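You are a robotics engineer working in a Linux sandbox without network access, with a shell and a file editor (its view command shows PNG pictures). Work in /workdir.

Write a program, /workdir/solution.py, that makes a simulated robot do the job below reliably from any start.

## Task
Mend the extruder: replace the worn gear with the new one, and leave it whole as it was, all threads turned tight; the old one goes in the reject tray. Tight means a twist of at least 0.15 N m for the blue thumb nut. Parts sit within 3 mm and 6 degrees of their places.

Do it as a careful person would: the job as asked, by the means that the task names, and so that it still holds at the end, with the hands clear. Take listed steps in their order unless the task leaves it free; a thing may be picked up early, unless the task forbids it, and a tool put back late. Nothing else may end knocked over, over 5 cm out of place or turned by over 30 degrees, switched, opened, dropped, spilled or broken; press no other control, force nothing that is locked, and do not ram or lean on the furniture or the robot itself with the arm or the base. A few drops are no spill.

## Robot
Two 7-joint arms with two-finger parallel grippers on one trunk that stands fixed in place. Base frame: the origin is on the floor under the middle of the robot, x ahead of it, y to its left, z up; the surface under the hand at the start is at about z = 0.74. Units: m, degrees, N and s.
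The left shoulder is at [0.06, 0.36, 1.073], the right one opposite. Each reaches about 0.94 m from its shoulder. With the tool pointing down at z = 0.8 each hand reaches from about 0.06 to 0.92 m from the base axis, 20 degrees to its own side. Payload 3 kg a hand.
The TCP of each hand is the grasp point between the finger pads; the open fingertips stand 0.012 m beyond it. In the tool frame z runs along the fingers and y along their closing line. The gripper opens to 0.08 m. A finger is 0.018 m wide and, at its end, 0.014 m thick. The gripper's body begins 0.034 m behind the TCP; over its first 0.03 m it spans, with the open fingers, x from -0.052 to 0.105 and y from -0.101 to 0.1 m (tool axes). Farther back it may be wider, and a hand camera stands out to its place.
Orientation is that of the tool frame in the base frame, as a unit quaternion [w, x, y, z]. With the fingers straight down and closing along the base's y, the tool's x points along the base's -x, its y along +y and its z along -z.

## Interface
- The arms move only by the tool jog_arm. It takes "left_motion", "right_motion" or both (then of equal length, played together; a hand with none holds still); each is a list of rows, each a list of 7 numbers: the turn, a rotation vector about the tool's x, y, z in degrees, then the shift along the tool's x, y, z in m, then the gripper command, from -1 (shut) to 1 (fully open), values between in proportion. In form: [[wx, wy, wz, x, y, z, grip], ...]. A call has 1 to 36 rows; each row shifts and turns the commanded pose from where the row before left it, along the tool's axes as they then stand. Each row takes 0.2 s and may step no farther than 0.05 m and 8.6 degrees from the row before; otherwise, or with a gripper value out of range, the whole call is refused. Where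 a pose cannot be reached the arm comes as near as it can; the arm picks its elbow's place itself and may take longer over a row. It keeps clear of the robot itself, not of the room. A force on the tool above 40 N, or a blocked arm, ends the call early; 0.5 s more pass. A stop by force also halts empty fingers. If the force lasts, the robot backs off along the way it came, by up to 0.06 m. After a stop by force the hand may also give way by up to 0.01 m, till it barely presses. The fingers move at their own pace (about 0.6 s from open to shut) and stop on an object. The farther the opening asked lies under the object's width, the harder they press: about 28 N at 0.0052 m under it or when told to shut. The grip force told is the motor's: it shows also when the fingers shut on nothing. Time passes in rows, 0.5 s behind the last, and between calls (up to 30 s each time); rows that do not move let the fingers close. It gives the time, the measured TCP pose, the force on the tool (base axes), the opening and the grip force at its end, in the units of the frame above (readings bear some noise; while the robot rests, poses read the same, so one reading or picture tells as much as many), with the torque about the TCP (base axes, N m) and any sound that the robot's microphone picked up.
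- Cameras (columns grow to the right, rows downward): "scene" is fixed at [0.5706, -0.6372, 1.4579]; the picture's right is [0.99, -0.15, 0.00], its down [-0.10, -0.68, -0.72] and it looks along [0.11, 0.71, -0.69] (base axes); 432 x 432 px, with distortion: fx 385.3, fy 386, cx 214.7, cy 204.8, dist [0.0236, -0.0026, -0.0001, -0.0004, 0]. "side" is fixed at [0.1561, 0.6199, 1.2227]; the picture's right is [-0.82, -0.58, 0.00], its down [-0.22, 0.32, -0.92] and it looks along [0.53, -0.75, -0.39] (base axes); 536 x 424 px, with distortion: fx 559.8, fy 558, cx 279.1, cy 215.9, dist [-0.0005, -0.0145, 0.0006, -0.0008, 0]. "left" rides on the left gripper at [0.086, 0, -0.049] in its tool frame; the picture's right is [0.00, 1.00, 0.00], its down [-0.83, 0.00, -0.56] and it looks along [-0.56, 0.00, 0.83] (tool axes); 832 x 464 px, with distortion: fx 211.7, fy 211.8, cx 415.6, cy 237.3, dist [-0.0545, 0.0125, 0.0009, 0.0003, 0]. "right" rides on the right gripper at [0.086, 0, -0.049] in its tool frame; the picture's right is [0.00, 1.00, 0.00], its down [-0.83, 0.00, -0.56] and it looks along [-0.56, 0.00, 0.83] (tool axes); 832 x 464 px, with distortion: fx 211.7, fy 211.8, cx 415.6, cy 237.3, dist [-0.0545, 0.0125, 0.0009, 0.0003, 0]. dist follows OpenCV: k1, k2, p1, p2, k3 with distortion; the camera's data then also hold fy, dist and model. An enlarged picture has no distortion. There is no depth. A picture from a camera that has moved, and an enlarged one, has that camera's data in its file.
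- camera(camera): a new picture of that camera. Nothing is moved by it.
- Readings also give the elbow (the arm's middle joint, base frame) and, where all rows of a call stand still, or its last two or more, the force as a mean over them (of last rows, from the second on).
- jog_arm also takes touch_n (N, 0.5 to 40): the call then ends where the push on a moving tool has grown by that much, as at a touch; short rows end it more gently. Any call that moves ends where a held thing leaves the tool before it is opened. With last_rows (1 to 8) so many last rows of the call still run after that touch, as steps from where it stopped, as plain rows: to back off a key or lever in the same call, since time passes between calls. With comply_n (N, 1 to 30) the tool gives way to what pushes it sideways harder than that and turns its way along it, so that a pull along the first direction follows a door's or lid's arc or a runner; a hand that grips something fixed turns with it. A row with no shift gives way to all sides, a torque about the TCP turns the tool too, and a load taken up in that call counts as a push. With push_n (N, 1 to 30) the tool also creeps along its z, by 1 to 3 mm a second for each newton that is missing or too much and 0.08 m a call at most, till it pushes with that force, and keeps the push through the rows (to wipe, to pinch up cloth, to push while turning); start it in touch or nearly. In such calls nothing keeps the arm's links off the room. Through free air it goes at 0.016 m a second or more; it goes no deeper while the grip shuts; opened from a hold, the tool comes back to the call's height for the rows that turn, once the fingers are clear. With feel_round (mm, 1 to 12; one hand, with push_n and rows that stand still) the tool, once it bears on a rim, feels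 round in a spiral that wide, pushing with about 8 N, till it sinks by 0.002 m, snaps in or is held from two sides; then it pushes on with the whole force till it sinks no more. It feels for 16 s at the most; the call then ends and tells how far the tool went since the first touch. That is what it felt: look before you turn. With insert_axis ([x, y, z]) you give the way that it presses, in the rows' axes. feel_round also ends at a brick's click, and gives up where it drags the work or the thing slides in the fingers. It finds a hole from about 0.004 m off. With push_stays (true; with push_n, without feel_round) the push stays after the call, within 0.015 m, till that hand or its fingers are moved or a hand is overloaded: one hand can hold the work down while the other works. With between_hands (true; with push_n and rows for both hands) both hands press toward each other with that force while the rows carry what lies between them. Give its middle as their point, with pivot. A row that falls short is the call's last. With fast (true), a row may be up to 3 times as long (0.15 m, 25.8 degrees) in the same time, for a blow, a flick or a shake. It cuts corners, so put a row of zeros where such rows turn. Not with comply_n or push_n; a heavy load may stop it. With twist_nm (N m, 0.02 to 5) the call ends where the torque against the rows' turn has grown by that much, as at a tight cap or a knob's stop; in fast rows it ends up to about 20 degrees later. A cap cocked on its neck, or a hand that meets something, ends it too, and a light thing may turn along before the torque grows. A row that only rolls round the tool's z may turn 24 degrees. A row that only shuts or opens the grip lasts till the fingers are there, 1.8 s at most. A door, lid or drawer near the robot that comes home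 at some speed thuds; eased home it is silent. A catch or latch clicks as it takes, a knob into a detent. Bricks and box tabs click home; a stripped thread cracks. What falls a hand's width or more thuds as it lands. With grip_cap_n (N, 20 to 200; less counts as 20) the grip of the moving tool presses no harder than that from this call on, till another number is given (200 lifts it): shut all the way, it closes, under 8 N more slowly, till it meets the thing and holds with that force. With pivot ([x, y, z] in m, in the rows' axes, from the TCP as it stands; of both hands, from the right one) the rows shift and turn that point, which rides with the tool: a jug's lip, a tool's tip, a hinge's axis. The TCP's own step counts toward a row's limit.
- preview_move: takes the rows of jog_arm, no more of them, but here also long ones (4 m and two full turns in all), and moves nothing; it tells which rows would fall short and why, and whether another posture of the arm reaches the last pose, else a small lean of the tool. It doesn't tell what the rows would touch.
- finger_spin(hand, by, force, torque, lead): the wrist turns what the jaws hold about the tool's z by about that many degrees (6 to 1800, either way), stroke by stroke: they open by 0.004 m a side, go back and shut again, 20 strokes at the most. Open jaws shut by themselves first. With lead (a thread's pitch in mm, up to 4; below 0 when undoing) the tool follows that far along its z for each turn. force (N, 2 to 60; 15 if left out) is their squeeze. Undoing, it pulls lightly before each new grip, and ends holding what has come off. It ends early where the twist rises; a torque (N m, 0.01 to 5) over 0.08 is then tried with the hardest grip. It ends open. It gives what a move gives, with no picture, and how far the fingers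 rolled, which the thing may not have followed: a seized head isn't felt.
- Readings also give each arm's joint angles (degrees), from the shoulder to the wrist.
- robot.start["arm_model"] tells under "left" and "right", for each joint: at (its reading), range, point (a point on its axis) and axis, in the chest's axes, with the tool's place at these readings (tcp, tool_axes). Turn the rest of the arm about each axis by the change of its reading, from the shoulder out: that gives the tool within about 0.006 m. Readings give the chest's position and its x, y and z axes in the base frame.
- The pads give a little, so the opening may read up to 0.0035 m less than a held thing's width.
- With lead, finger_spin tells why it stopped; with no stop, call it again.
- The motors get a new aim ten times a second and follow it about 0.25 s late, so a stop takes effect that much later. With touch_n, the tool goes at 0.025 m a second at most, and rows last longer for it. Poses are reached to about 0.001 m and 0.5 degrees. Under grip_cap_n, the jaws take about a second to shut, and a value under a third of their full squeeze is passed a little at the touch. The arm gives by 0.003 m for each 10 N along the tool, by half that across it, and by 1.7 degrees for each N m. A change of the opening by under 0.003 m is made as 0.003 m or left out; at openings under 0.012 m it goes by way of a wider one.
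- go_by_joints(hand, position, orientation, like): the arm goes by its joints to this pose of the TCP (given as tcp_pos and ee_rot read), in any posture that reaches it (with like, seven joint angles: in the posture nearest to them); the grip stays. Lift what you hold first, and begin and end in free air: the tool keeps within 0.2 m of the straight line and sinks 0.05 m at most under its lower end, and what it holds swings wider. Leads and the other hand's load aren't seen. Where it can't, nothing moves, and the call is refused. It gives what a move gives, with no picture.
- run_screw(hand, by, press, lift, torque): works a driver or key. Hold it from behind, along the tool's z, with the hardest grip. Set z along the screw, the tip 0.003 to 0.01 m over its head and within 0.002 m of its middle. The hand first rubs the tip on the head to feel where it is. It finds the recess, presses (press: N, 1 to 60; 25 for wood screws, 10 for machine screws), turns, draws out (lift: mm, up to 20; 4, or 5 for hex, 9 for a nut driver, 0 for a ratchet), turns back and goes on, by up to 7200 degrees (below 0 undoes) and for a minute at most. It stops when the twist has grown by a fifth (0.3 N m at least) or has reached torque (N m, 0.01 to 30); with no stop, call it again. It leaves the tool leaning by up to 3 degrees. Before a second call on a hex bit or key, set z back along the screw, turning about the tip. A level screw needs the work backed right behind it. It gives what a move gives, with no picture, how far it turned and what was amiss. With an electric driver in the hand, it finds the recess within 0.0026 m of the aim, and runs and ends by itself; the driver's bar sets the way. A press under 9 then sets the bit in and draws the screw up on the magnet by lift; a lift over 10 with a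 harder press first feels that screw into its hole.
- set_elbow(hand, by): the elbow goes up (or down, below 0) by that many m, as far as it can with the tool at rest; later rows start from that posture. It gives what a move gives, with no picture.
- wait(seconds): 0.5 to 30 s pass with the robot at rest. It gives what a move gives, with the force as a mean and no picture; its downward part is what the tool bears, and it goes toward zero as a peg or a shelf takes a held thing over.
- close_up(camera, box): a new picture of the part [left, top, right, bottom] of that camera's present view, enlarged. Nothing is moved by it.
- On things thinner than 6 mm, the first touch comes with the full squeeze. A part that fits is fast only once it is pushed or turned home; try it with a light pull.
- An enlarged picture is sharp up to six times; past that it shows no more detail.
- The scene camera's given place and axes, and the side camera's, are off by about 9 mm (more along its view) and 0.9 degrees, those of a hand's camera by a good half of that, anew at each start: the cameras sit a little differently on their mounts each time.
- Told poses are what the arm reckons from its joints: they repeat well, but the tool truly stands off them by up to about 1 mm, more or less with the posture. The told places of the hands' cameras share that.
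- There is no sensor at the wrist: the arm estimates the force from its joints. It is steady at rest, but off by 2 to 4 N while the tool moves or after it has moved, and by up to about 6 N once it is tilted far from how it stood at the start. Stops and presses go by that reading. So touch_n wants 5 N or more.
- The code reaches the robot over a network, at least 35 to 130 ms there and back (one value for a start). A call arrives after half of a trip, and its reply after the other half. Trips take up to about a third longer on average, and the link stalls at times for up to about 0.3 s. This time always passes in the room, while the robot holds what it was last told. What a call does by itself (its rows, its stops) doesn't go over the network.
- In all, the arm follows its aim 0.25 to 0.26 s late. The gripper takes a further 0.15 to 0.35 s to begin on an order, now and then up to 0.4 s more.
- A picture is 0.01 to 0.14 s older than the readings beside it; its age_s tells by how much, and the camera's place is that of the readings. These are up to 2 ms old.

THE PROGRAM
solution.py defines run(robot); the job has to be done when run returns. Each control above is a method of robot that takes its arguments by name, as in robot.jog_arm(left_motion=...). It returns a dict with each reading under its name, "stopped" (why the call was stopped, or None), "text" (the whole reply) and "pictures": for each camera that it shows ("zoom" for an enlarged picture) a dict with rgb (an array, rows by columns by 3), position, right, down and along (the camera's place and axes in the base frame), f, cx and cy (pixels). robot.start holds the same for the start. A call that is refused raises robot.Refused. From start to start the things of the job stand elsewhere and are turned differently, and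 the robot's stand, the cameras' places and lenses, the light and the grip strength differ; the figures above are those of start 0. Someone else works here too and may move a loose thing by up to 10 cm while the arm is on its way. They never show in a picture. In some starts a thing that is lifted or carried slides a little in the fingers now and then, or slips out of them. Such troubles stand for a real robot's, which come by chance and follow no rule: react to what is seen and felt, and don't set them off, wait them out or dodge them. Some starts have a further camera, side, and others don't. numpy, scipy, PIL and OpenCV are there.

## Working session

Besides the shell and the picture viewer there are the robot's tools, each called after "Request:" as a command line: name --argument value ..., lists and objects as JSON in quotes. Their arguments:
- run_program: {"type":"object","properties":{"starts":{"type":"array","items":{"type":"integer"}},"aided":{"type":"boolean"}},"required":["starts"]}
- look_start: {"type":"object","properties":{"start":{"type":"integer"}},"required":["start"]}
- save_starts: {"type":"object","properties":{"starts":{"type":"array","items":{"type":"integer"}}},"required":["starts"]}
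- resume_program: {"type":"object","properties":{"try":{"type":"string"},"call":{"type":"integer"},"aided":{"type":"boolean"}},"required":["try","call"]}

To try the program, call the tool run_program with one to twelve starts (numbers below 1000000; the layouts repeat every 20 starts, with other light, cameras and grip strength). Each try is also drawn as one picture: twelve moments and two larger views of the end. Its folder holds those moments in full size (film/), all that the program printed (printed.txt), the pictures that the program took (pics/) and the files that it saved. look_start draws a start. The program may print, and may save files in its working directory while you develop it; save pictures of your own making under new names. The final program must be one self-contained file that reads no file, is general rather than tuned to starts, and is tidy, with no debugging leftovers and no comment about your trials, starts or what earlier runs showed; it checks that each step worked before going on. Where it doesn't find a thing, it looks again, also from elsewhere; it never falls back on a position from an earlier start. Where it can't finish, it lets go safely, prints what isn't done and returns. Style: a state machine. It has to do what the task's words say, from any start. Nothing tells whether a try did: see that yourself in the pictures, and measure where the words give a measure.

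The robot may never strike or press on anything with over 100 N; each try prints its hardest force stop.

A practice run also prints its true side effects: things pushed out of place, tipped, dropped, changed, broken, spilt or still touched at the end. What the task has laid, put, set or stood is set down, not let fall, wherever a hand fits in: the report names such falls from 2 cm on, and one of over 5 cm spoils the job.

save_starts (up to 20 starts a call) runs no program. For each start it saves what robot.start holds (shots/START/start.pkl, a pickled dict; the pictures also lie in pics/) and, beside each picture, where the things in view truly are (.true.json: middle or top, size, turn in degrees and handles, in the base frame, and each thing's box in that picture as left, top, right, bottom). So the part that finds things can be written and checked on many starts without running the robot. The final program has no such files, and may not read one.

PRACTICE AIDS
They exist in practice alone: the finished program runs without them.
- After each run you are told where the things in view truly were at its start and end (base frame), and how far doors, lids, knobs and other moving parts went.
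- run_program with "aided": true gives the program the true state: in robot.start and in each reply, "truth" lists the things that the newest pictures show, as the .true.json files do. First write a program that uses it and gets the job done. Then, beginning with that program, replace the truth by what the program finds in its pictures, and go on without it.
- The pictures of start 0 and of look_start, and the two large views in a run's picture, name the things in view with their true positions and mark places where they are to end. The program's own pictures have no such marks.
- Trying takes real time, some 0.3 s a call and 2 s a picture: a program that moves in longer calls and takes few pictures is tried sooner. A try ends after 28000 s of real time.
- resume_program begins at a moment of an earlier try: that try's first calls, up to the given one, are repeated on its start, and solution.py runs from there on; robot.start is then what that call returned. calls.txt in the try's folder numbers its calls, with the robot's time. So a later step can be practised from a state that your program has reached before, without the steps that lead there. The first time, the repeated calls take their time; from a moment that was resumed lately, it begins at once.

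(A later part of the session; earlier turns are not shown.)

View /workdir/my/scenes.png

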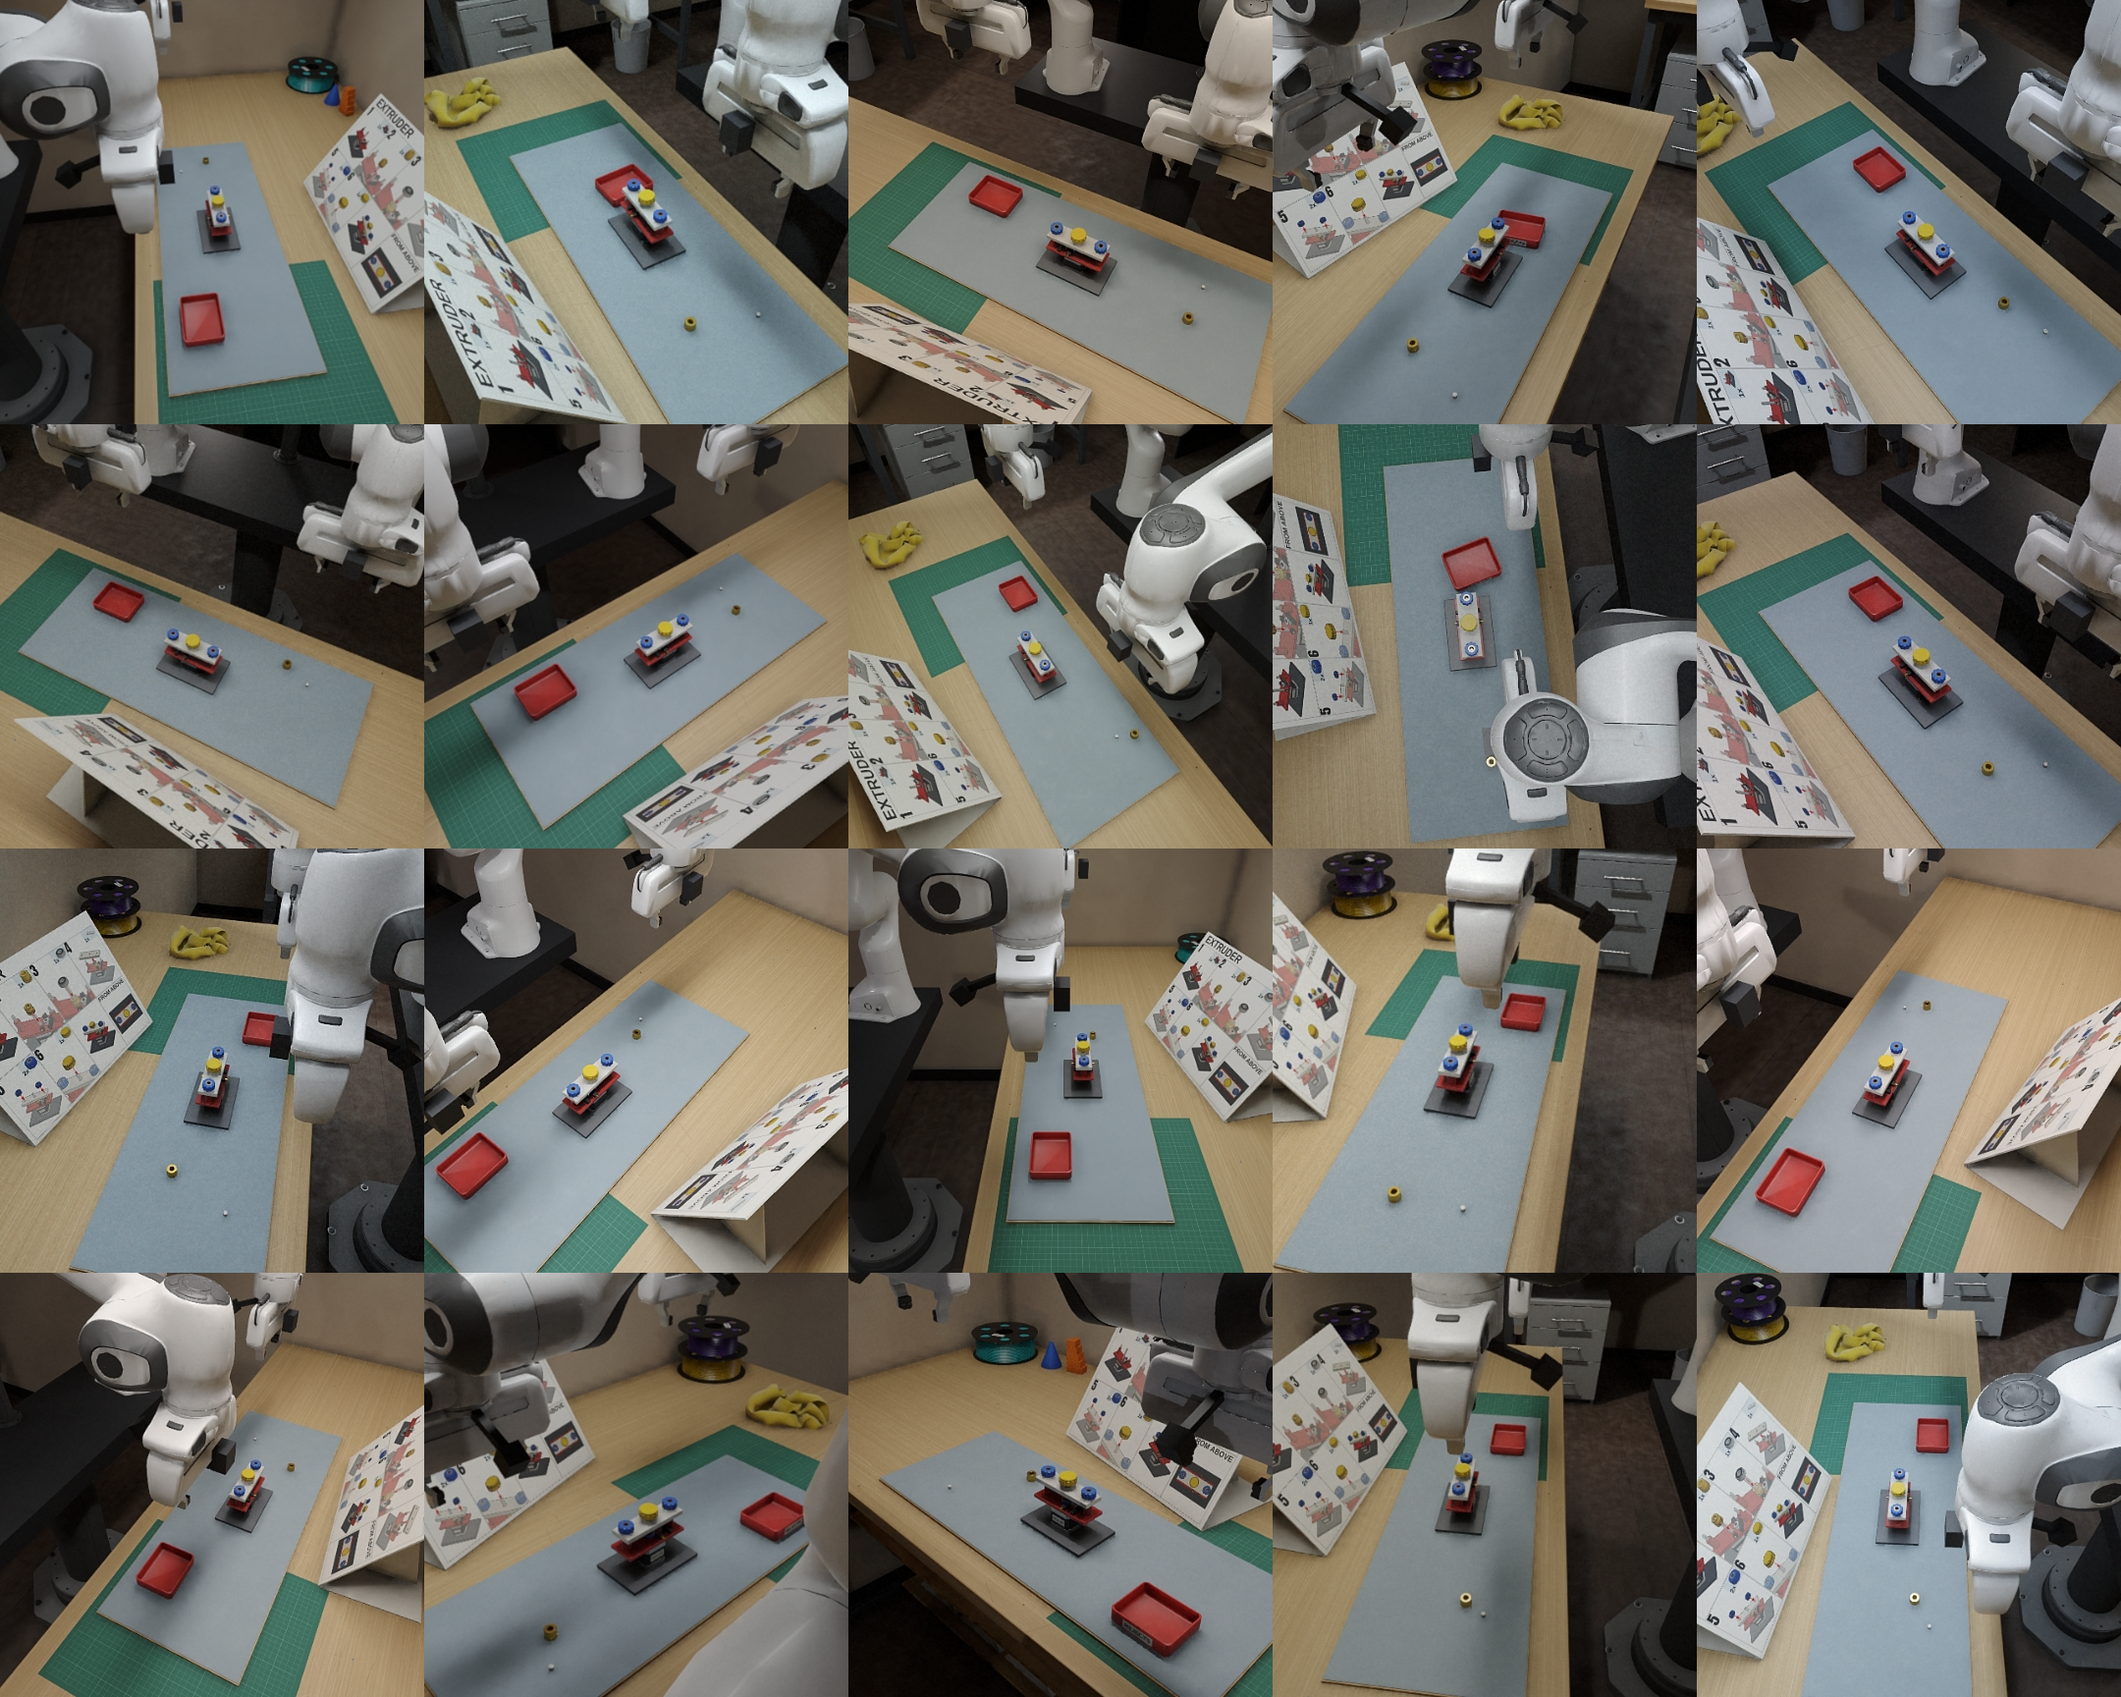

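```bash
cd /workdir; cat > lib0.py <<'E'
import numpy as np, pickle
from scipy.spatial.transform import Rotation as Rot
from PIL import Image
DOWN = np.array([[-1.,0,0],[0,1,0],[0,0,-1]])
def rz(d): return Rot.from_euler('z', d, degrees=True).as_matrix()
def ry(d): return Rot.from_euler('y', d, degrees=True).as_matrix()
def rx(d): return Rot.from_euler('x', d, degrees=True).as_matrix()
def q2m(q): return Rot.from_quat([q[1],q[2],q[3],q[0]]).as_matrix()
class Arm:
    def __init__(s, robot, hand):
        s.r=robot; s.h=hand; s.last=robot.start; s.grip=1.0
    @property
    def p(s): return np.array(s.last[s.h+'_tcp_pos'])
    @property
    def R(s): return q2m(s.last[s.h+'_ee_rot'])
    def rows(s,p,R,step=0.04,ang=8):
        p0,R0=s.p,s.R
        rv=Rot.from_matrix(R0.T@R).as_rotvec(degrees=True)
        n=max(1,int(np.ceil(max(np.linalg.norm(p-p0)/step,np.linalg.norm(rv)/ang))))
        out=[]; Rc=R0
        for i in range(n):
            out.append([*(rv/n),*(Rc.T@(p-p0)/n),s.grip])
            Rc=Rc@Rot.from_rotvec(rv/n,degrees=True).as_matrix()
        return [[float(v) for v in r] for r in out]
    def jog(s,rows,**k):
        s.last=s.r.jog_arm(**{s.h+'_motion':rows},**k); return s.last
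    def move(s,p,R,step=0.04,**k):
        rows=s.rows(np.array(p,float),R,step)
        for i in range(0,len(rows),36): s.jog(rows[i:i+36],**k)
        return s.last
E
cat > ex1.py <<'E'
def run(robot):
    L=Arm(robot,'left'); Rr=Arm(robot,'right')
    r=Rr.move([0.45,-0.40,1.10],DOWN); print(r['text']); print(list(r), list(r['pictures']))
    L.last=r
    r=L.move([0.70,0.05,1.02],ry(-35)@DOWN); print(r['text'])
    r=robot.camera(camera='left'); print(r['text'])
    r=robot.close_up(camera='left',box=[216,0,616,300]); print(r['text']); print({k:(v if k!='rgb' else v.shape) for k,v in r['pictures']['zoom'].items()})
    r=L.move([0.685,0.0,0.92],DOWN); print(r['text'])
    r=robot.camera(camera='left')
    r=robot.close_up(camera='left',box=[316,130,516,330]); print(r['text'])
    r=L.move([0.64,0.0,0.86],ry(-25)@DOWN); print(r['text'])
    r=robot.camera(camera='left')
    r=robot.close_up(camera='left',box=[266,130,566,400]); print(r['text'])
    r=robot.close_up(camera='side',box=[170,210,290,330]); print(r['text'])
    r=L.move([0.64,0.1,0.95],DOWN); print(r['text'])
    r=L.move([0.69,0.276,0.82],DOWN); print(r['text'])
    r=robot.camera(camera='left')
    r=robot.close_up(camera='left',box=[366,190,466,290]); print(r['text'])
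    r=robot.close_up(camera='side',box=[170,210,290,330]); print(r['text'])
E
cat lib0.py ex1.py > solution.py
```

```text
(no output)
```

Request:
run_program --starts '[0]' --aided true

```text
start 0: the program ran to its end; ended at 11 s after 16 calls; force stops 0; side effects: none; picture: runs/002_start0/film.png
truly, at the start (base frame, m): new gear middle [0.693, 0.276, 0.756], turned 31.0 degrees; extruder cover middle [0.685, 0.0, 0.83], turned -90.0 degrees; blue thumb nut middle [0.685, 0.046, 0.841], turned -90.0 degrees; blue thumb nut middle [0.685, -0.046, 0.841], turned -90.0 degrees; feed wheel middle [0.685, 0.0, 0.848], turned -90.0 degrees; worn gear middle [0.685, 0.0, 0.81], turned -90.0 degrees; scrap top [0.615, -0.24, 0.752], turned -90.0 degrees; reject tray middle [0.615, -0.24, 0.76], turned -90.0 degrees; extruder body middle [0.685, 0.0, 0.799], turned -90.0 degrees; extruder parts board middle [0.685, 0.0, 0.748], turned -90.0 degrees
truly, at the end (base frame, m): new gear middle [0.693, 0.276, 0.756], turned 31.0 degrees; ball bearing middle [0.685, 0.0, 0.821], turned -90.0 degrees; extruder cover middle [0.685, 0.0, 0.83], turned -90.0 degrees; blue thumb nut middle [0.685, 0.046, 0.841], turned -90.0 degrees; blue thumb nut middle [0.685, -0.046, 0.841], turned -90.0 degrees; feed wheel middle [0.685, 0.0, 0.848], turned -90.0 degrees; worn gear middle [0.685, 0.0, 0.81], turned -90.0 degrees; scrap top [0.615, -0.24, 0.752], turned -90.0 degrees; extruder body middle [0.685, 0.0, 0.799], turned -90.0 degrees; extruder parts board middle [0.685, 0.0, 0.748], turned -90.0 degrees; reject tray middle [0.615, -0.24, 0.76], turned -90.0 degrees
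_tcp_pos: [0.6401, -0.0009, 0.8596]
left_ee_rot: [0.217, -0.002, 0.976, 0.0]
left_wrist_force: [-0.7, 1.9, -0.7]
left_moment: [-0.28, 0.02, 0.04]
left_opening: 0.08
left_finger_force: 0.1
left_joint angles: [34.4, 33.6, -3.3, 109.9, -37.3, 18.7, 65.8]
left_elbow: [0.264, 0.2271, 1.291]
right_tcp_pos: [0.4496, -0.4001, 1.0998]
right_ee_rot: [0.0, 0.0, 1.0, 0.0]
right_wrist_force: [0.0, -0.6, -0.8]
right_moment: [-0.09, -0.04, 0.07]
right_opening: 0.08
right_finger_force: 0.0
right_joint angles: [3.2, -29.2, -8.1, 143.1, -4.3, 65.9, -2.2]
right_elbow: [-0.0221, -0.3759, 1.389]
left joints allow a turn about the tool's z of: [290.0, -120.0]
chest position: [-0.0001, -0.0, 1.073]
chest axes: [[1.0, 0.0, 0.0001], [0.0, 1.0, 0.0001], [-0.0001, -0.0001, 1.0]]
1.63 times; it has an f, cx and cy of its own
3.50 times; it has an f, cx and cy of its own
time_s: 9.2
left_tcp_pos: [0.6403, 0.0997, 0.9508]
left_ee_rot: [0.001, 0.003, 1.0, 0.003]
left_wrist_force: [-2.4, 0.6, -2.4]
left_moment: [-0.12, -0.26, -0.1]
left_opening: 0.08
left_finger_force: 0.1
left_joint angles: [10.8, 23.1, 14.7, 106.2, -7.7, 51.6, 28.8]
left_elbow: [0.25, 0.302, 1.3321]
right_tcp_pos: [0.4497, -0.4, 1.0999]
right_ee_rot: [0.0, 0.0, 1.0, 0.0]
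right_wrist_force: [-1.6, 0.8, -0.4]
right_moment: [-0.25, -0.23, 0.1]
right_opening: 0.08
right_finger_force: 0.1
right_joint angles: [3.2, -29.2, -8.1, 143.1, -4.3, 65.9, -2.2]
right_elbow: [-0.0221, -0.3759, 1.389]
left joints allow a turn about the tool's z of: [260.0, -100.0]
chest position: [-0.0001, -0.0, 1.073]
chest axes: [[1.0, 0.0, 0.0001], [0.0, 1.0, 0.0001], [-0.0001, -0.0001, 1.0]]
time_s: 11.0
left_tcp_pos: [0.689, 0.276, 0.8196]
left_ee_rot: [-0.002, -0.004, 1.0, -0.002]
left_wrist_force: [0.1, 0.4, -0.4]
left_moment: [-0.09, -0.09, -0.09]
left_opening: 0.08
left_finger_force: 0.0
left_joint angles: [-1.0, 35.7, 8.9, 107.5, -8.1, 37.6, 13.0]
left_elbow: [0.3109, 0.3512, 1.282]
right_tcp_pos: [0.4496, -0.4003, 1.0998]
right_ee_rot: [0.0, 0.0, 1.0, 0.0]
right_wrist_force: [-1.2, 0.5, 0.7]
right_moment: [-0.15, -0.26, 0.03]
right_opening: 0.08
right_finger_force: 0.0
right_joint angles: [3.2, -29.2, -8.1, 143.1, -4.3, 65.9, -2.2]
right_elbow: [-0.0221, -0.3759, 1.389]
left joints allow a turn about the tool's z of: [250.0, -140.0]
chest position: [-0.0001, -0.0001, 1.073]
chest axes: [[1.0, 0.0, 0.0001], [0.0, 1.0, 0.0002], [-0.0001, -0.0002, 1.0]]
4.58 times; it has an f, cx and cy of its own
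3.50 times; it has an f, cx and cy of its own
```

```bash
cd /workdir; ls -R runs/002_start0; cat runs/002_start0/calls.txt; head -60 runs/002_start0/printed.txt
```

```text
runs/002_start0:
calls.txt
film
film.png
pics
printed.txt
solution.py

runs/002_start0/film:
00_0s.png
01_0s.png
02_6s.png
03_6s.png
04_6s.png
05_6s.png
06_11s.png
07_11s.png
08_11s.png
09_11s.png
10_11s.png
11_11s.png

runs/002_start0/pics:
000_left.json
000_left.png
000_right.json
000_right.png
000_scene.json
000_scene.png
000_side.json
000_side.png
003_left.json
003_left.png
004_zoom.json
004_zoom.png
007_left.json
007_left.png
008_zoom.json
008_zoom.png
010_left.json
010_left.png
011_zoom.json
011_zoom.png
012_zoom.json
012_zoom.png
016_left.json
016_left.png
017_zoom.json
017_zoom.png
018_zoom.json
018_zoom.png
1 1.8 s jog_arm
2 4.1 s jog_arm
3 4.2 s camera
4 4.2 s close_up
5 5.8 s jog_arm
6 5.9 s camera
7 6.0 s close_up
8 7.5 s jog_arm
9 7.6 s camera
10 7.7 s close_up
11 7.8 s close_up
12 9.2 s jog_arm
13 11.0 s jog_arm
14 11.1 s camera
15 11.2 s close_up
16 11.3 s close_up
time_s: 1.8
left_tcp_pos: [0.5954, 0.315, 1.0991]
left_ee_rot: [0.0, -0.001, 1.0, 0.0]
left_wrist_force: [-1.5, 1.2, -0.2]
left_moment: [-0.17, -0.15, 0.02]
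left_opening: 0.08
left_finger_force: 0.2
left_joint angles: [4.4, -2.9, 0.4, 117.8, 0.0, 65.2, 4.9]
left_elbow: [0.1259, 0.3539, 1.393]
right_tcp_pos: [0.449, -0.4005, 1.0997]
right_ee_rot: [0.001, -0.001, 1.0, 0.002]
right_wrist_force: [-0.1, 2.1, 1.2]
right_moment: [-0.17, -0.08, 0.16]
right_opening: 0.08
right_finger_force: 0.1
right_joint angles: [3.2, -29.3, -8.3, 143.2, -4.2, 65.8, -2.4]
right_elbow: [-0.0227, -0.376, 1.3879]
right joints allow a turn about the tool's z of: [180.0, -260.0]
chest position: [0.0001, 0.0002, 1.073]
chest axes: [[1.0, 0.0, -0.0001], [0.0, 1.0, -0.0001], [0.0001, 0.0001, 1.0]]
['stopped', 'text', 'time_s', 'left_tcp_pos', 'left_ee_rot', 'left_wrist_force', 'left_moment', 'left_opening', 'left_finger_force', 'left_joint angles', 'left_elbow', 'right_tcp_pos', 'right_ee_rot', 'right_wrist_force', 'right_moment', 'right_opening', 'right_finger_force', 'right_joint angles', 'right_elbow', "right joints allow a turn about the tool's z of", 'chest position', 'chest axes', 'truth', 'pictures'] []
time_s: 4.1
left_tcp_pos: [0.6999, 0.0494, 1.0201]
left_ee_rot: [0.3, 0.0, 0.954, 0.001]
left_wrist_force: [-1.0, 4.1, -0.3]
left_moment: [-0.59, -0.04, -0.26]
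left_opening: 0.08
left_finger_force: 0.1
left_joint angles: [24.7, 20.4, 1.4, 108.5, -39.5, 24.0, 58.5]
left_elbow: [0.2289, 0.2801, 1.3409]
right_tcp_pos: [0.4495, -0.4003, 1.0998]
right_ee_rot: [0.0, 0.0, 1.0, 0.0]
right_wrist_force: [-1.4, -0.8, 1.6]
right_moment: [-0.03, -0.17, 0.1]
right_opening: 0.08
right_finger_force: 0.0
right_joint angles: [3.2, -29.2, -8.1, 143.1, -4.3, 65.9, -2.2]
right_elbow: [-0.0221, -0.3759, 1.389]
left joints allow a turn about the tool's z of: [280.0, -120.0]
chest position: [0.0001, -0.0001, 1.073]
chest axes: [[1.0, -0.0002, -0.0001], [0.0002, 1.0, 0.0001], [0.0001, -0.0001, 1.0]]
taken
1.45 times; it has an f, cx and cy of its own
{'position': array([0.6014, 0.0495, 1.0106]), 'right': array([3.0e-04, 1.0e+00, 2.6e-03]), 'down': array([ 0.3568, -0.0025,  0.9342]), 'along': array([ 9.342e-01,  6.000e-04, -3.568e-01]), 'f': 306.2, 'cx': 415.7, 'cy': 366.2, 'age_s': 0.098, 'rgb': (461, 832, 3)}
time_s: 5.8
left_tcp_pos: [0.6847, 0.001, 0.9204]
left_ee_rot: [0.0, 0.002, 1.0, -0.002]
left_wrist_force: [-0.5, 1.0, -2.9]
left_moment: [-0.2, 0.02, 0.12]
left_opening: 0.08
left_finger_force: 0.0
left_joint angles: [18.3, 40.5, 15.1, 82.9, -11.3, 58.0, 35.6]
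left_elbow: [0.3059, 0.256, 1.2621]
right_tcp_pos: [0.4496, -0.3998, 1.1]
right_ee_rot: [0.0, -0.001, 1.0, 0.0]
right_wrist_force: [-1.6, -0.2, -1.2]
right_moment: [-0.09, -0.21, 0.06]
right_opening: 0.08
right_finger_force: 0.1
right_joint angles: [3.2, -29.2, -8.1, 143.1, -4.3, 65.9, -2.2]
```

View /workdir/runs/002_start0/film.png

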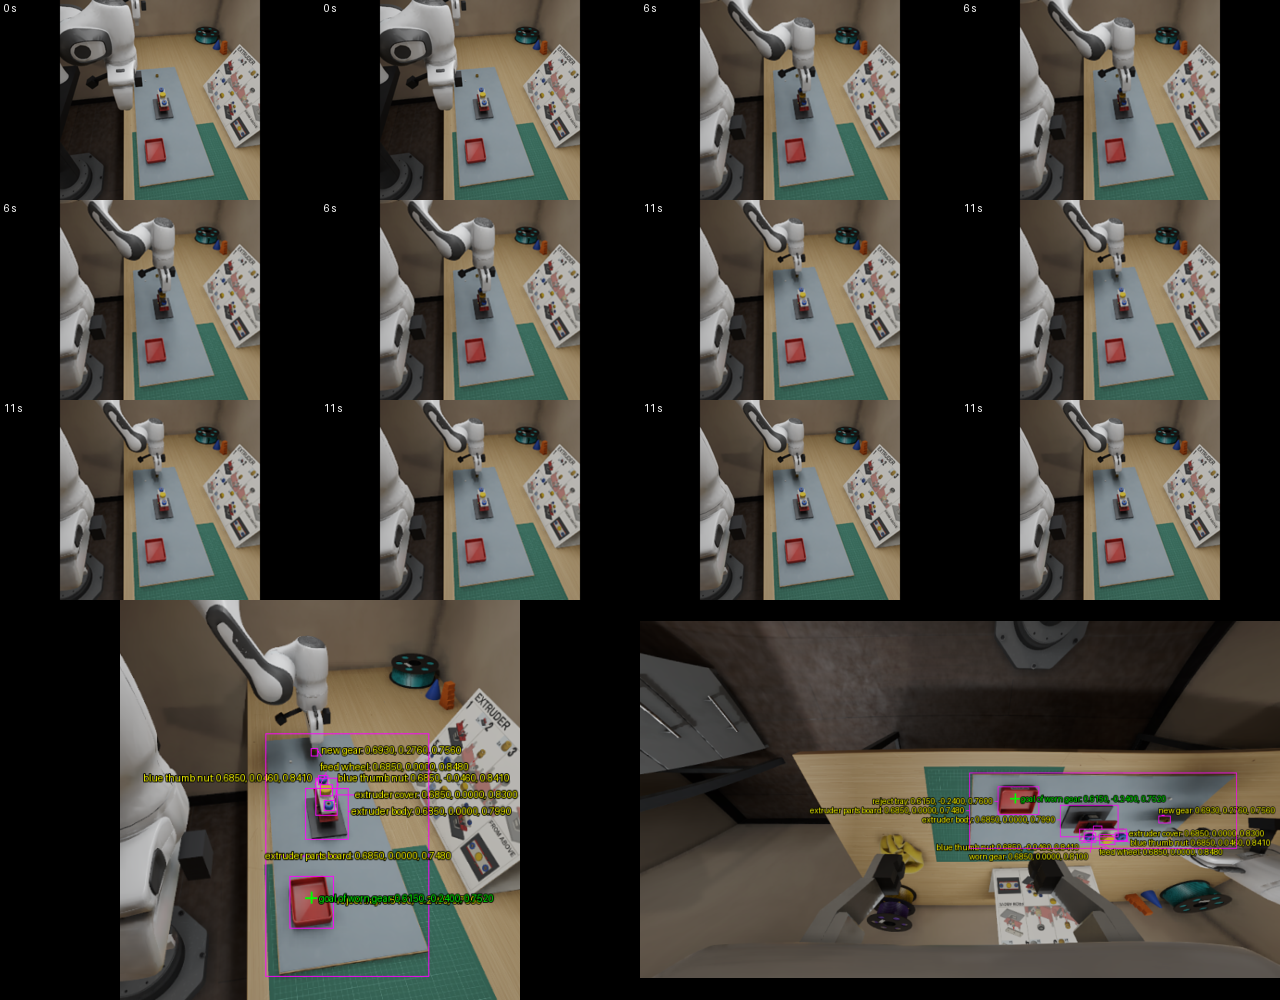

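```bash
cd /workdir; cat > mont.py <<'E'
import sys
from PIL import Image, ImageDraw
def mont(files,out,cols=2,rot=False,scale=1.0):
    ims=[Image.open(f).convert('RGB') for f in files]
    if rot: ims=[i.rotate(180) for i in ims]
    if scale!=1: ims=[i.resize((int(i.width*scale),int(i.height*scale)),Image.LANCZOS) for i in ims]
    w=max(i.width for i in ims);h=max(i.height for i in ims)
    rows=(len(ims)+cols-1)//cols
    W=Image.new('RGB',(w*cols,h*rows))
    for k,(i,f) in enumerate(zip(ims,files)):
        W.paste(i,((k%cols)*w,(k//cols)*h))
        ImageDraw.Draw(W).text(((k%cols)*w+3,(k//cols)*h+3),'/'.join(f.split('/')[-3:]),fill=(255,255,0))
    W.save(out)
if __name__=='__main__':
    a=sys.argv[1:]
    mont(a[4:],a[0],int(a[1]),a[2]=='1',float(a[3]))
E
P=runs/002_start0/pics; python3 mont.py my/a.png 2 1 1 $P/003_left.png $P/004_zoom.png $P/007_left.png $P/008_zoom.png $P/010_left.png $P/011_zoom.png $P/016_left.png $P/017_zoom.png
```

```text
(no output)
```

View /workdir/my/a.png

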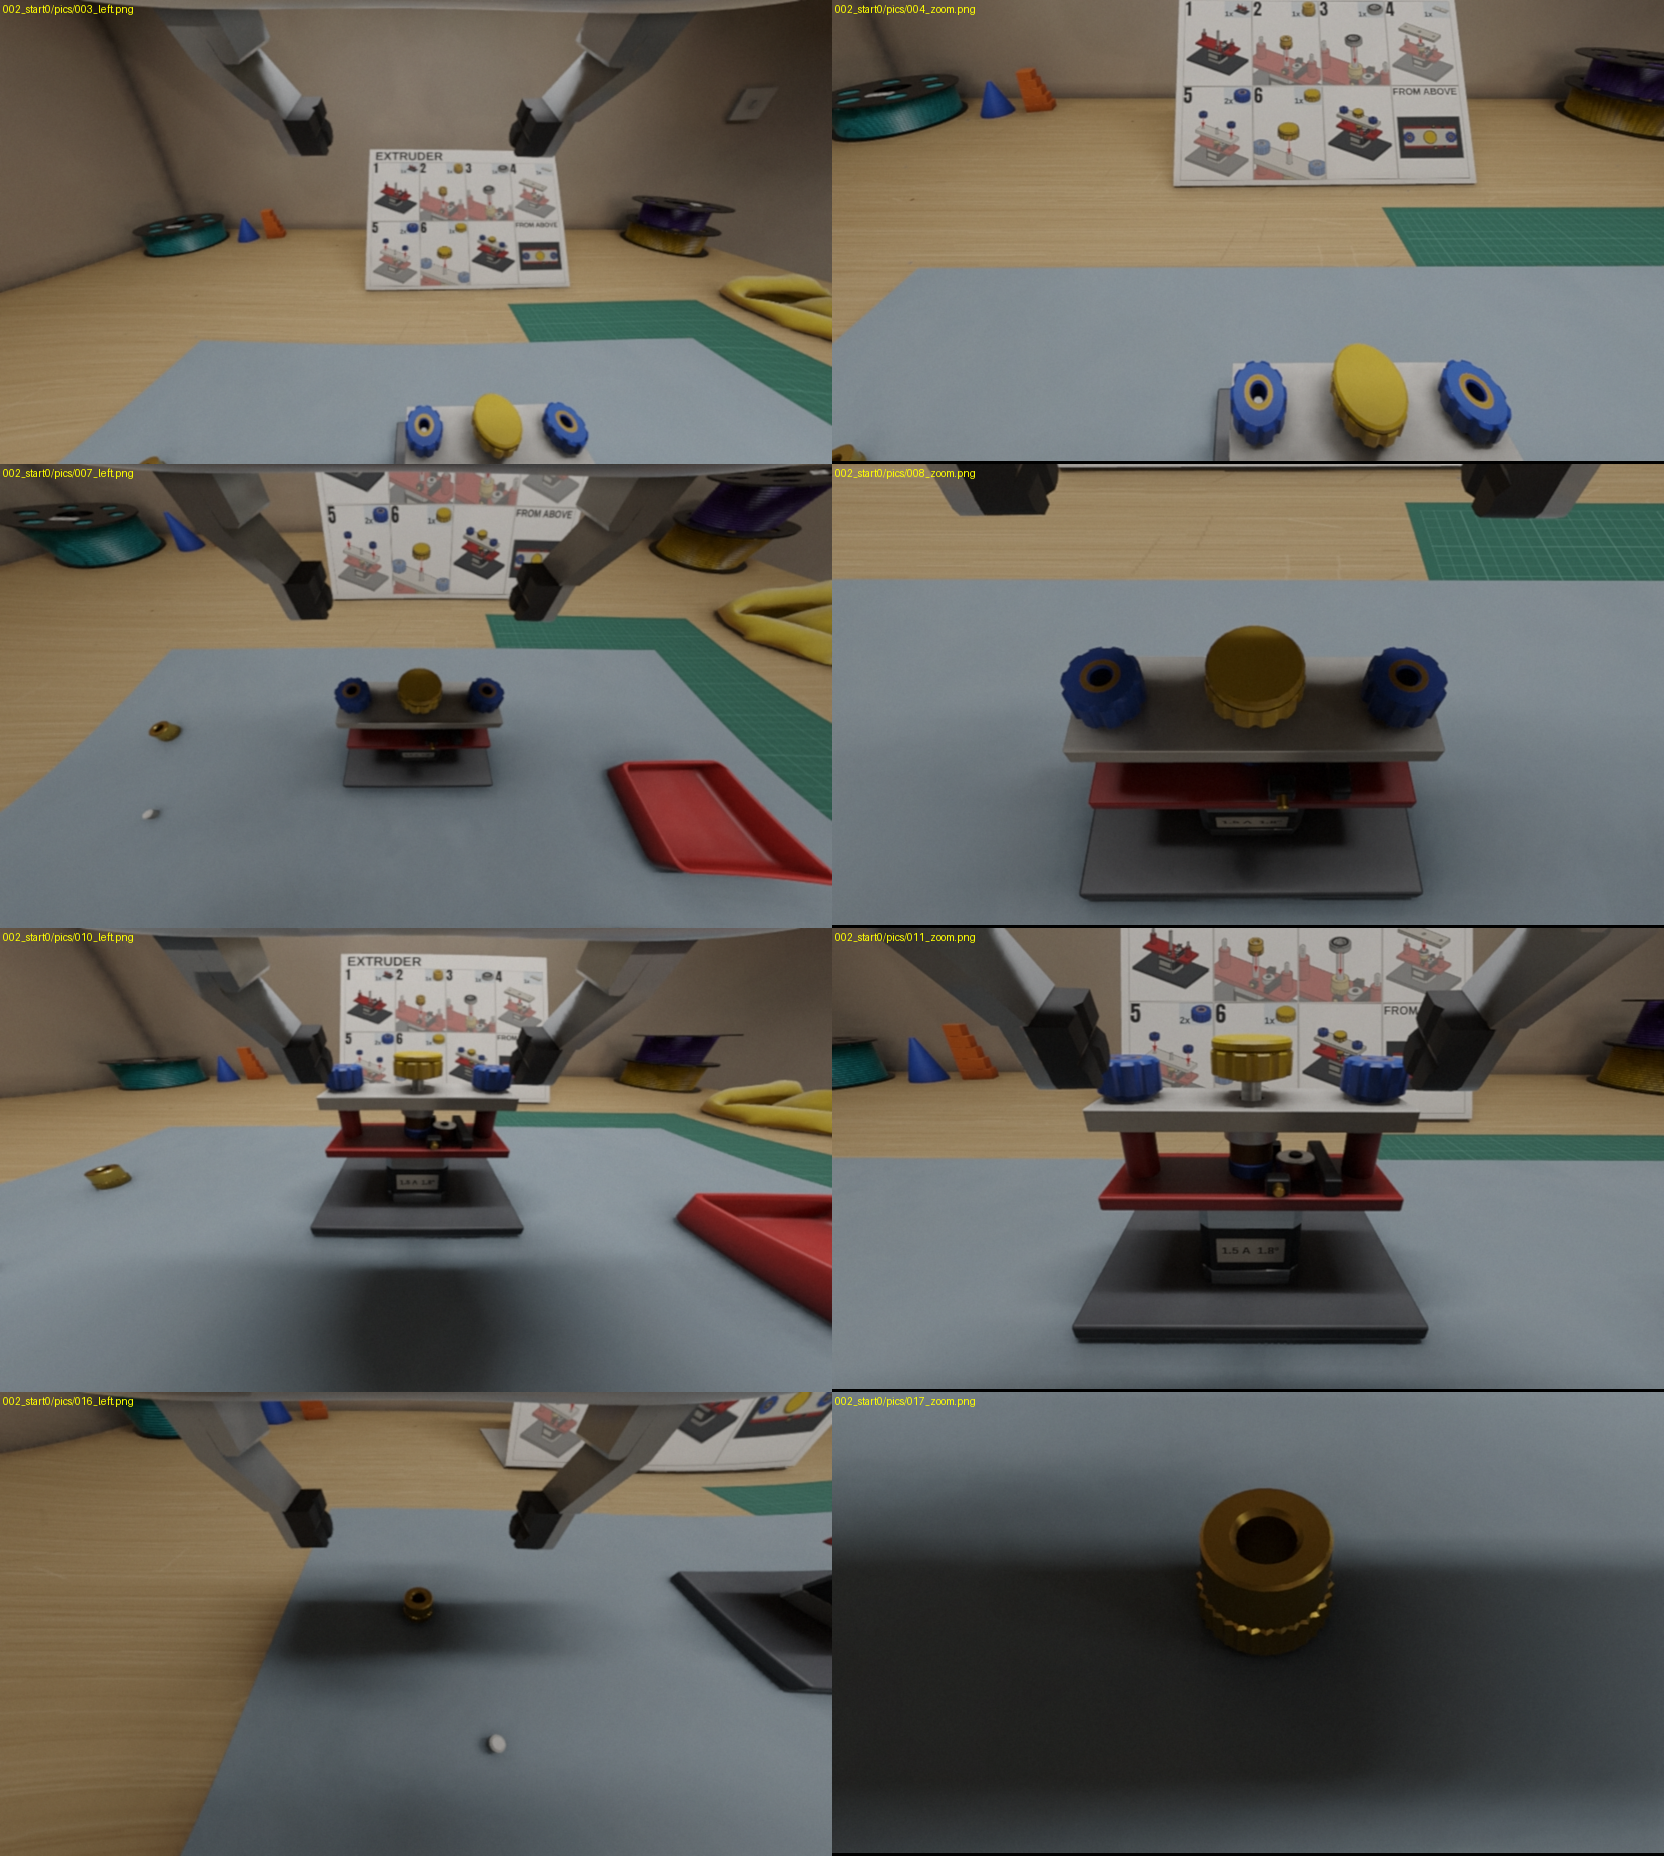

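```bash
cd /workdir; cat > ex1.py <<'E'
def run(robot):
    L=Arm(robot,'left'); Rr=Arm(robot,'right')
    r=Rr.move([0.45,-0.40,1.10],DOWN)
    L.last=r
    r=L.move([0.78,0.0,1.02],ry(-35)@DOWN); print(r['text'])
    r=robot.camera(camera='left')
    for b in ([280,170,440,260],[280,250,440,340],[400,170,560,260],[400,250,560,340]):
        r=robot.close_up(camera='left',box=b)
    r=L.move([0.64,0.0,0.90],ry(-35)@DOWN)
    r=L.move([0.64,0.0,0.83],ry(-35)@DOWN); print(r['text'])
    r=robot.camera(camera='left')
    r=robot.close_up(camera='left',box=[340,250,500,340]); print(r['text'])
    r=robot.close_up(camera='left',box=[290,230,550,380]); print(r['text'])
    print(r.get('truth'))
    r=L.move([0.64,0.0,0.90],ry(-35)@DOWN)
E
cat lib0.py ex1.py > solution.py
```

```text
(no output)
```

Request:
run_program --starts '[0]' --aided true

```text
start 0: the program ran to its end; ended at 10 s after 13 calls; force stops 0; side effects: none; picture: runs/003_start0/film.png
truly, at the start (base frame, m): new gear middle [0.693, 0.276, 0.756], turned 31.0 degrees; extruder cover middle [0.685, 0.0, 0.83], turned -90.0 degrees; blue thumb nut middle [0.685, 0.046, 0.841], turned -90.0 degrees; blue thumb nut middle [0.685, -0.046, 0.841], turned -90.0 degrees; feed wheel middle [0.685, 0.0, 0.848], turned -90.0 degrees; worn gear middle [0.685, 0.0, 0.81], turned -90.0 degrees; scrap top [0.615, -0.24, 0.752], turned -90.0 degrees; reject tray middle [0.615, -0.24, 0.76], turned -90.0 degrees; extruder body middle [0.685, 0.0, 0.799], turned -90.0 degrees; extruder parts board middle [0.685, 0.0, 0.748], turned -90.0 degrees
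truly, at the end (base frame, m): new gear middle [0.693, 0.276, 0.756], turned 31.0 degrees; ball bearing middle [0.685, 0.0, 0.821], turned -90.0 degrees; extruder cover middle [0.685, 0.0, 0.83], turned -90.0 degrees; blue thumb nut middle [0.685, 0.046, 0.841], turned -90.0 degrees; blue thumb nut middle [0.685, -0.046, 0.841], turned -90.0 degrees; feed wheel middle [0.685, 0.0, 0.848], turned -90.0 degrees; worn gear middle [0.685, 0.0, 0.81], turned -90.0 degrees; scrap top [0.615, -0.24, 0.752], turned -90.0 degrees; extruder body middle [0.685, 0.0, 0.799], turned -90.0 degrees; extruder parts board middle [0.685, 0.0, 0.748], turned -90.0 degrees; reject tray middle [0.615, -0.24, 0.76], turned -90.0 degrees; extruder leaflet middle [1.055, -0.058, 0.873], turned -89.0 degrees
_pos: [0.6396, 0.0007, 0.8309]
left_ee_rot: [0.302, 0.001, 0.953, 0.003]
left_wrist_force: [1.4, 3.0, -0.2]
left_moment: [-0.45, 0.21, -0.11]
left_opening: 0.08
left_finger_force: 0.0
left_joint angles: [50.0, 39.3, -22.2, 109.7, -56.8, 7.4, 90.9]
left_elbow: [0.2511, 0.1821, 1.2691]
right_tcp_pos: [0.4501, -0.4, 1.1002]
right_ee_rot: [0.0, 0.0, 1.0, 0.0]
right_wrist_force: [-1.3, 0.5, -1.8]
right_moment: [0.0, -0.25, 0.06]
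right_opening: 0.08
right_finger_force: 0.1
right_joint angles: [3.2, -29.1, -8.1, 143.0, -4.3, 65.9, -2.2]
right_elbow: [-0.0219, -0.3761, 1.3889]
left joints allow a turn about the tool's z of: [310.0, -120.0]
chest position: [-0.0, 0.0001, 1.073]
chest axes: [[1.0, 0.0, 0.0], [0.0, 1.0, 0.0], [0.0, 0.0, 1.0]]
5.01 times; it has an f, cx and cy of its own
2.96 times; it has an f, cx and cy of its own
[{'name': 'new gear', 'centre': [0.693, 0.276, 0.756], 'size': [0.018, 0.018, 0.016], 'yaw': 31.0, 'tilt': 0, 'foot_top_z': [0.748, 0.764]}, {'name': 'ball bearing', 'centre': [0.685, 0.0, 0.821], 'size': [0.022, 0.022, 0.007], 'yaw': -90.0, 'tilt': 0, 'foot_top_z': [0.818, 0.825]}, {'name': 'extruder cover', 'centre': [0.685, 0.0, 0.83], 'size': [0.116, 0.036, 0.008], 'yaw': -90.0, 'tilt': 0, 'foot_top_z': [0.826, 0.834]}, {'name': 'blue thumb nut', 'centre': [0.685, 0.046, 0.841], 'size': [0.024, 0.024, 0.014], 'yaw': -90.0, 'tilt': 0, 'foot_top_z': [0.834, 0.848]}, {'name': 'blue thumb nut', 'centre': [0.685, -0.046, 0.841], 'size': [0.024, 0.024, 0.014], 'yaw': -90.0, 'tilt': 0, 'foot_top_z': [0.834, 0.848]}, {'name': 'feed wheel', 'centre': [0.685, 0.0, 0.848], 'size': [0.03, 0.03, 0.014], 'yaw': -90.0, 'tilt': 0, 'foot_top_z': [0.841, 0.855]}, {'name': 'worn gear', 'centre': [0.685, 0.0, 0.81], 'size': [0.018, 0.018, 0.016], 'yaw': -90.0, 'tilt': 0, 'foot_top_z': [0.802, 0.818]}, {'name': 'scrap', 'top': [0.615, -0.24, 0.752], 'size': [0.094, 0.074], 'yaw': -90.0}, {'name': 'extruder body', 'centre': [0.685, 0.0, 0.799], 'size': [0.14, 0.09, 0.103], 'yaw': -90.0, 'tilt': 0, 'foot_top_z': [0.748, 0.851]}, {'name': 'extruder parts board', 'centre': [0.685, 0.0, 0.748], 'size': [0.74, 0.29, 0.016], 'yaw': -90.0, 'tilt': 0, 'foot_top_z': [0.74, 0.756]}, {'name': 'reject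 tray', 'centre': [0.615, -0.24, 0.76], 'size': [0.1, 0.08, 0.025], 'yaw': -90.0, 'tilt': 0, 'foot_top_z': [0.748, 0.773]}, {'name': 'extruder leaflet', 'centre': [1.055, -0.058, 0.873], 'size': [0.42, 0.193, 0.265], 'yaw': -89.0, 'tilt': 0, 'foot_top_z': [0.74, 1.005]}]
```

```bash
cd /workdir; P=runs/003_start0/pics; ls $P; python3 mont.py my/a.png 2 1 1 $(ls $P/*.png | grep -v 000_)
```

```text
000_left.json
000_left.png
000_right.json
000_right.png
000_scene.json
000_scene.png
000_side.json
000_side.png
003_left.json
003_left.png
004_zoom.json
004_zoom.png
005_zoom.json
005_zoom.png
006_zoom.json
006_zoom.png
007_zoom.json
007_zoom.png
011_left.json
011_left.png
012_zoom.json
012_zoom.png
013_zoom.json
013_zoom.png
```

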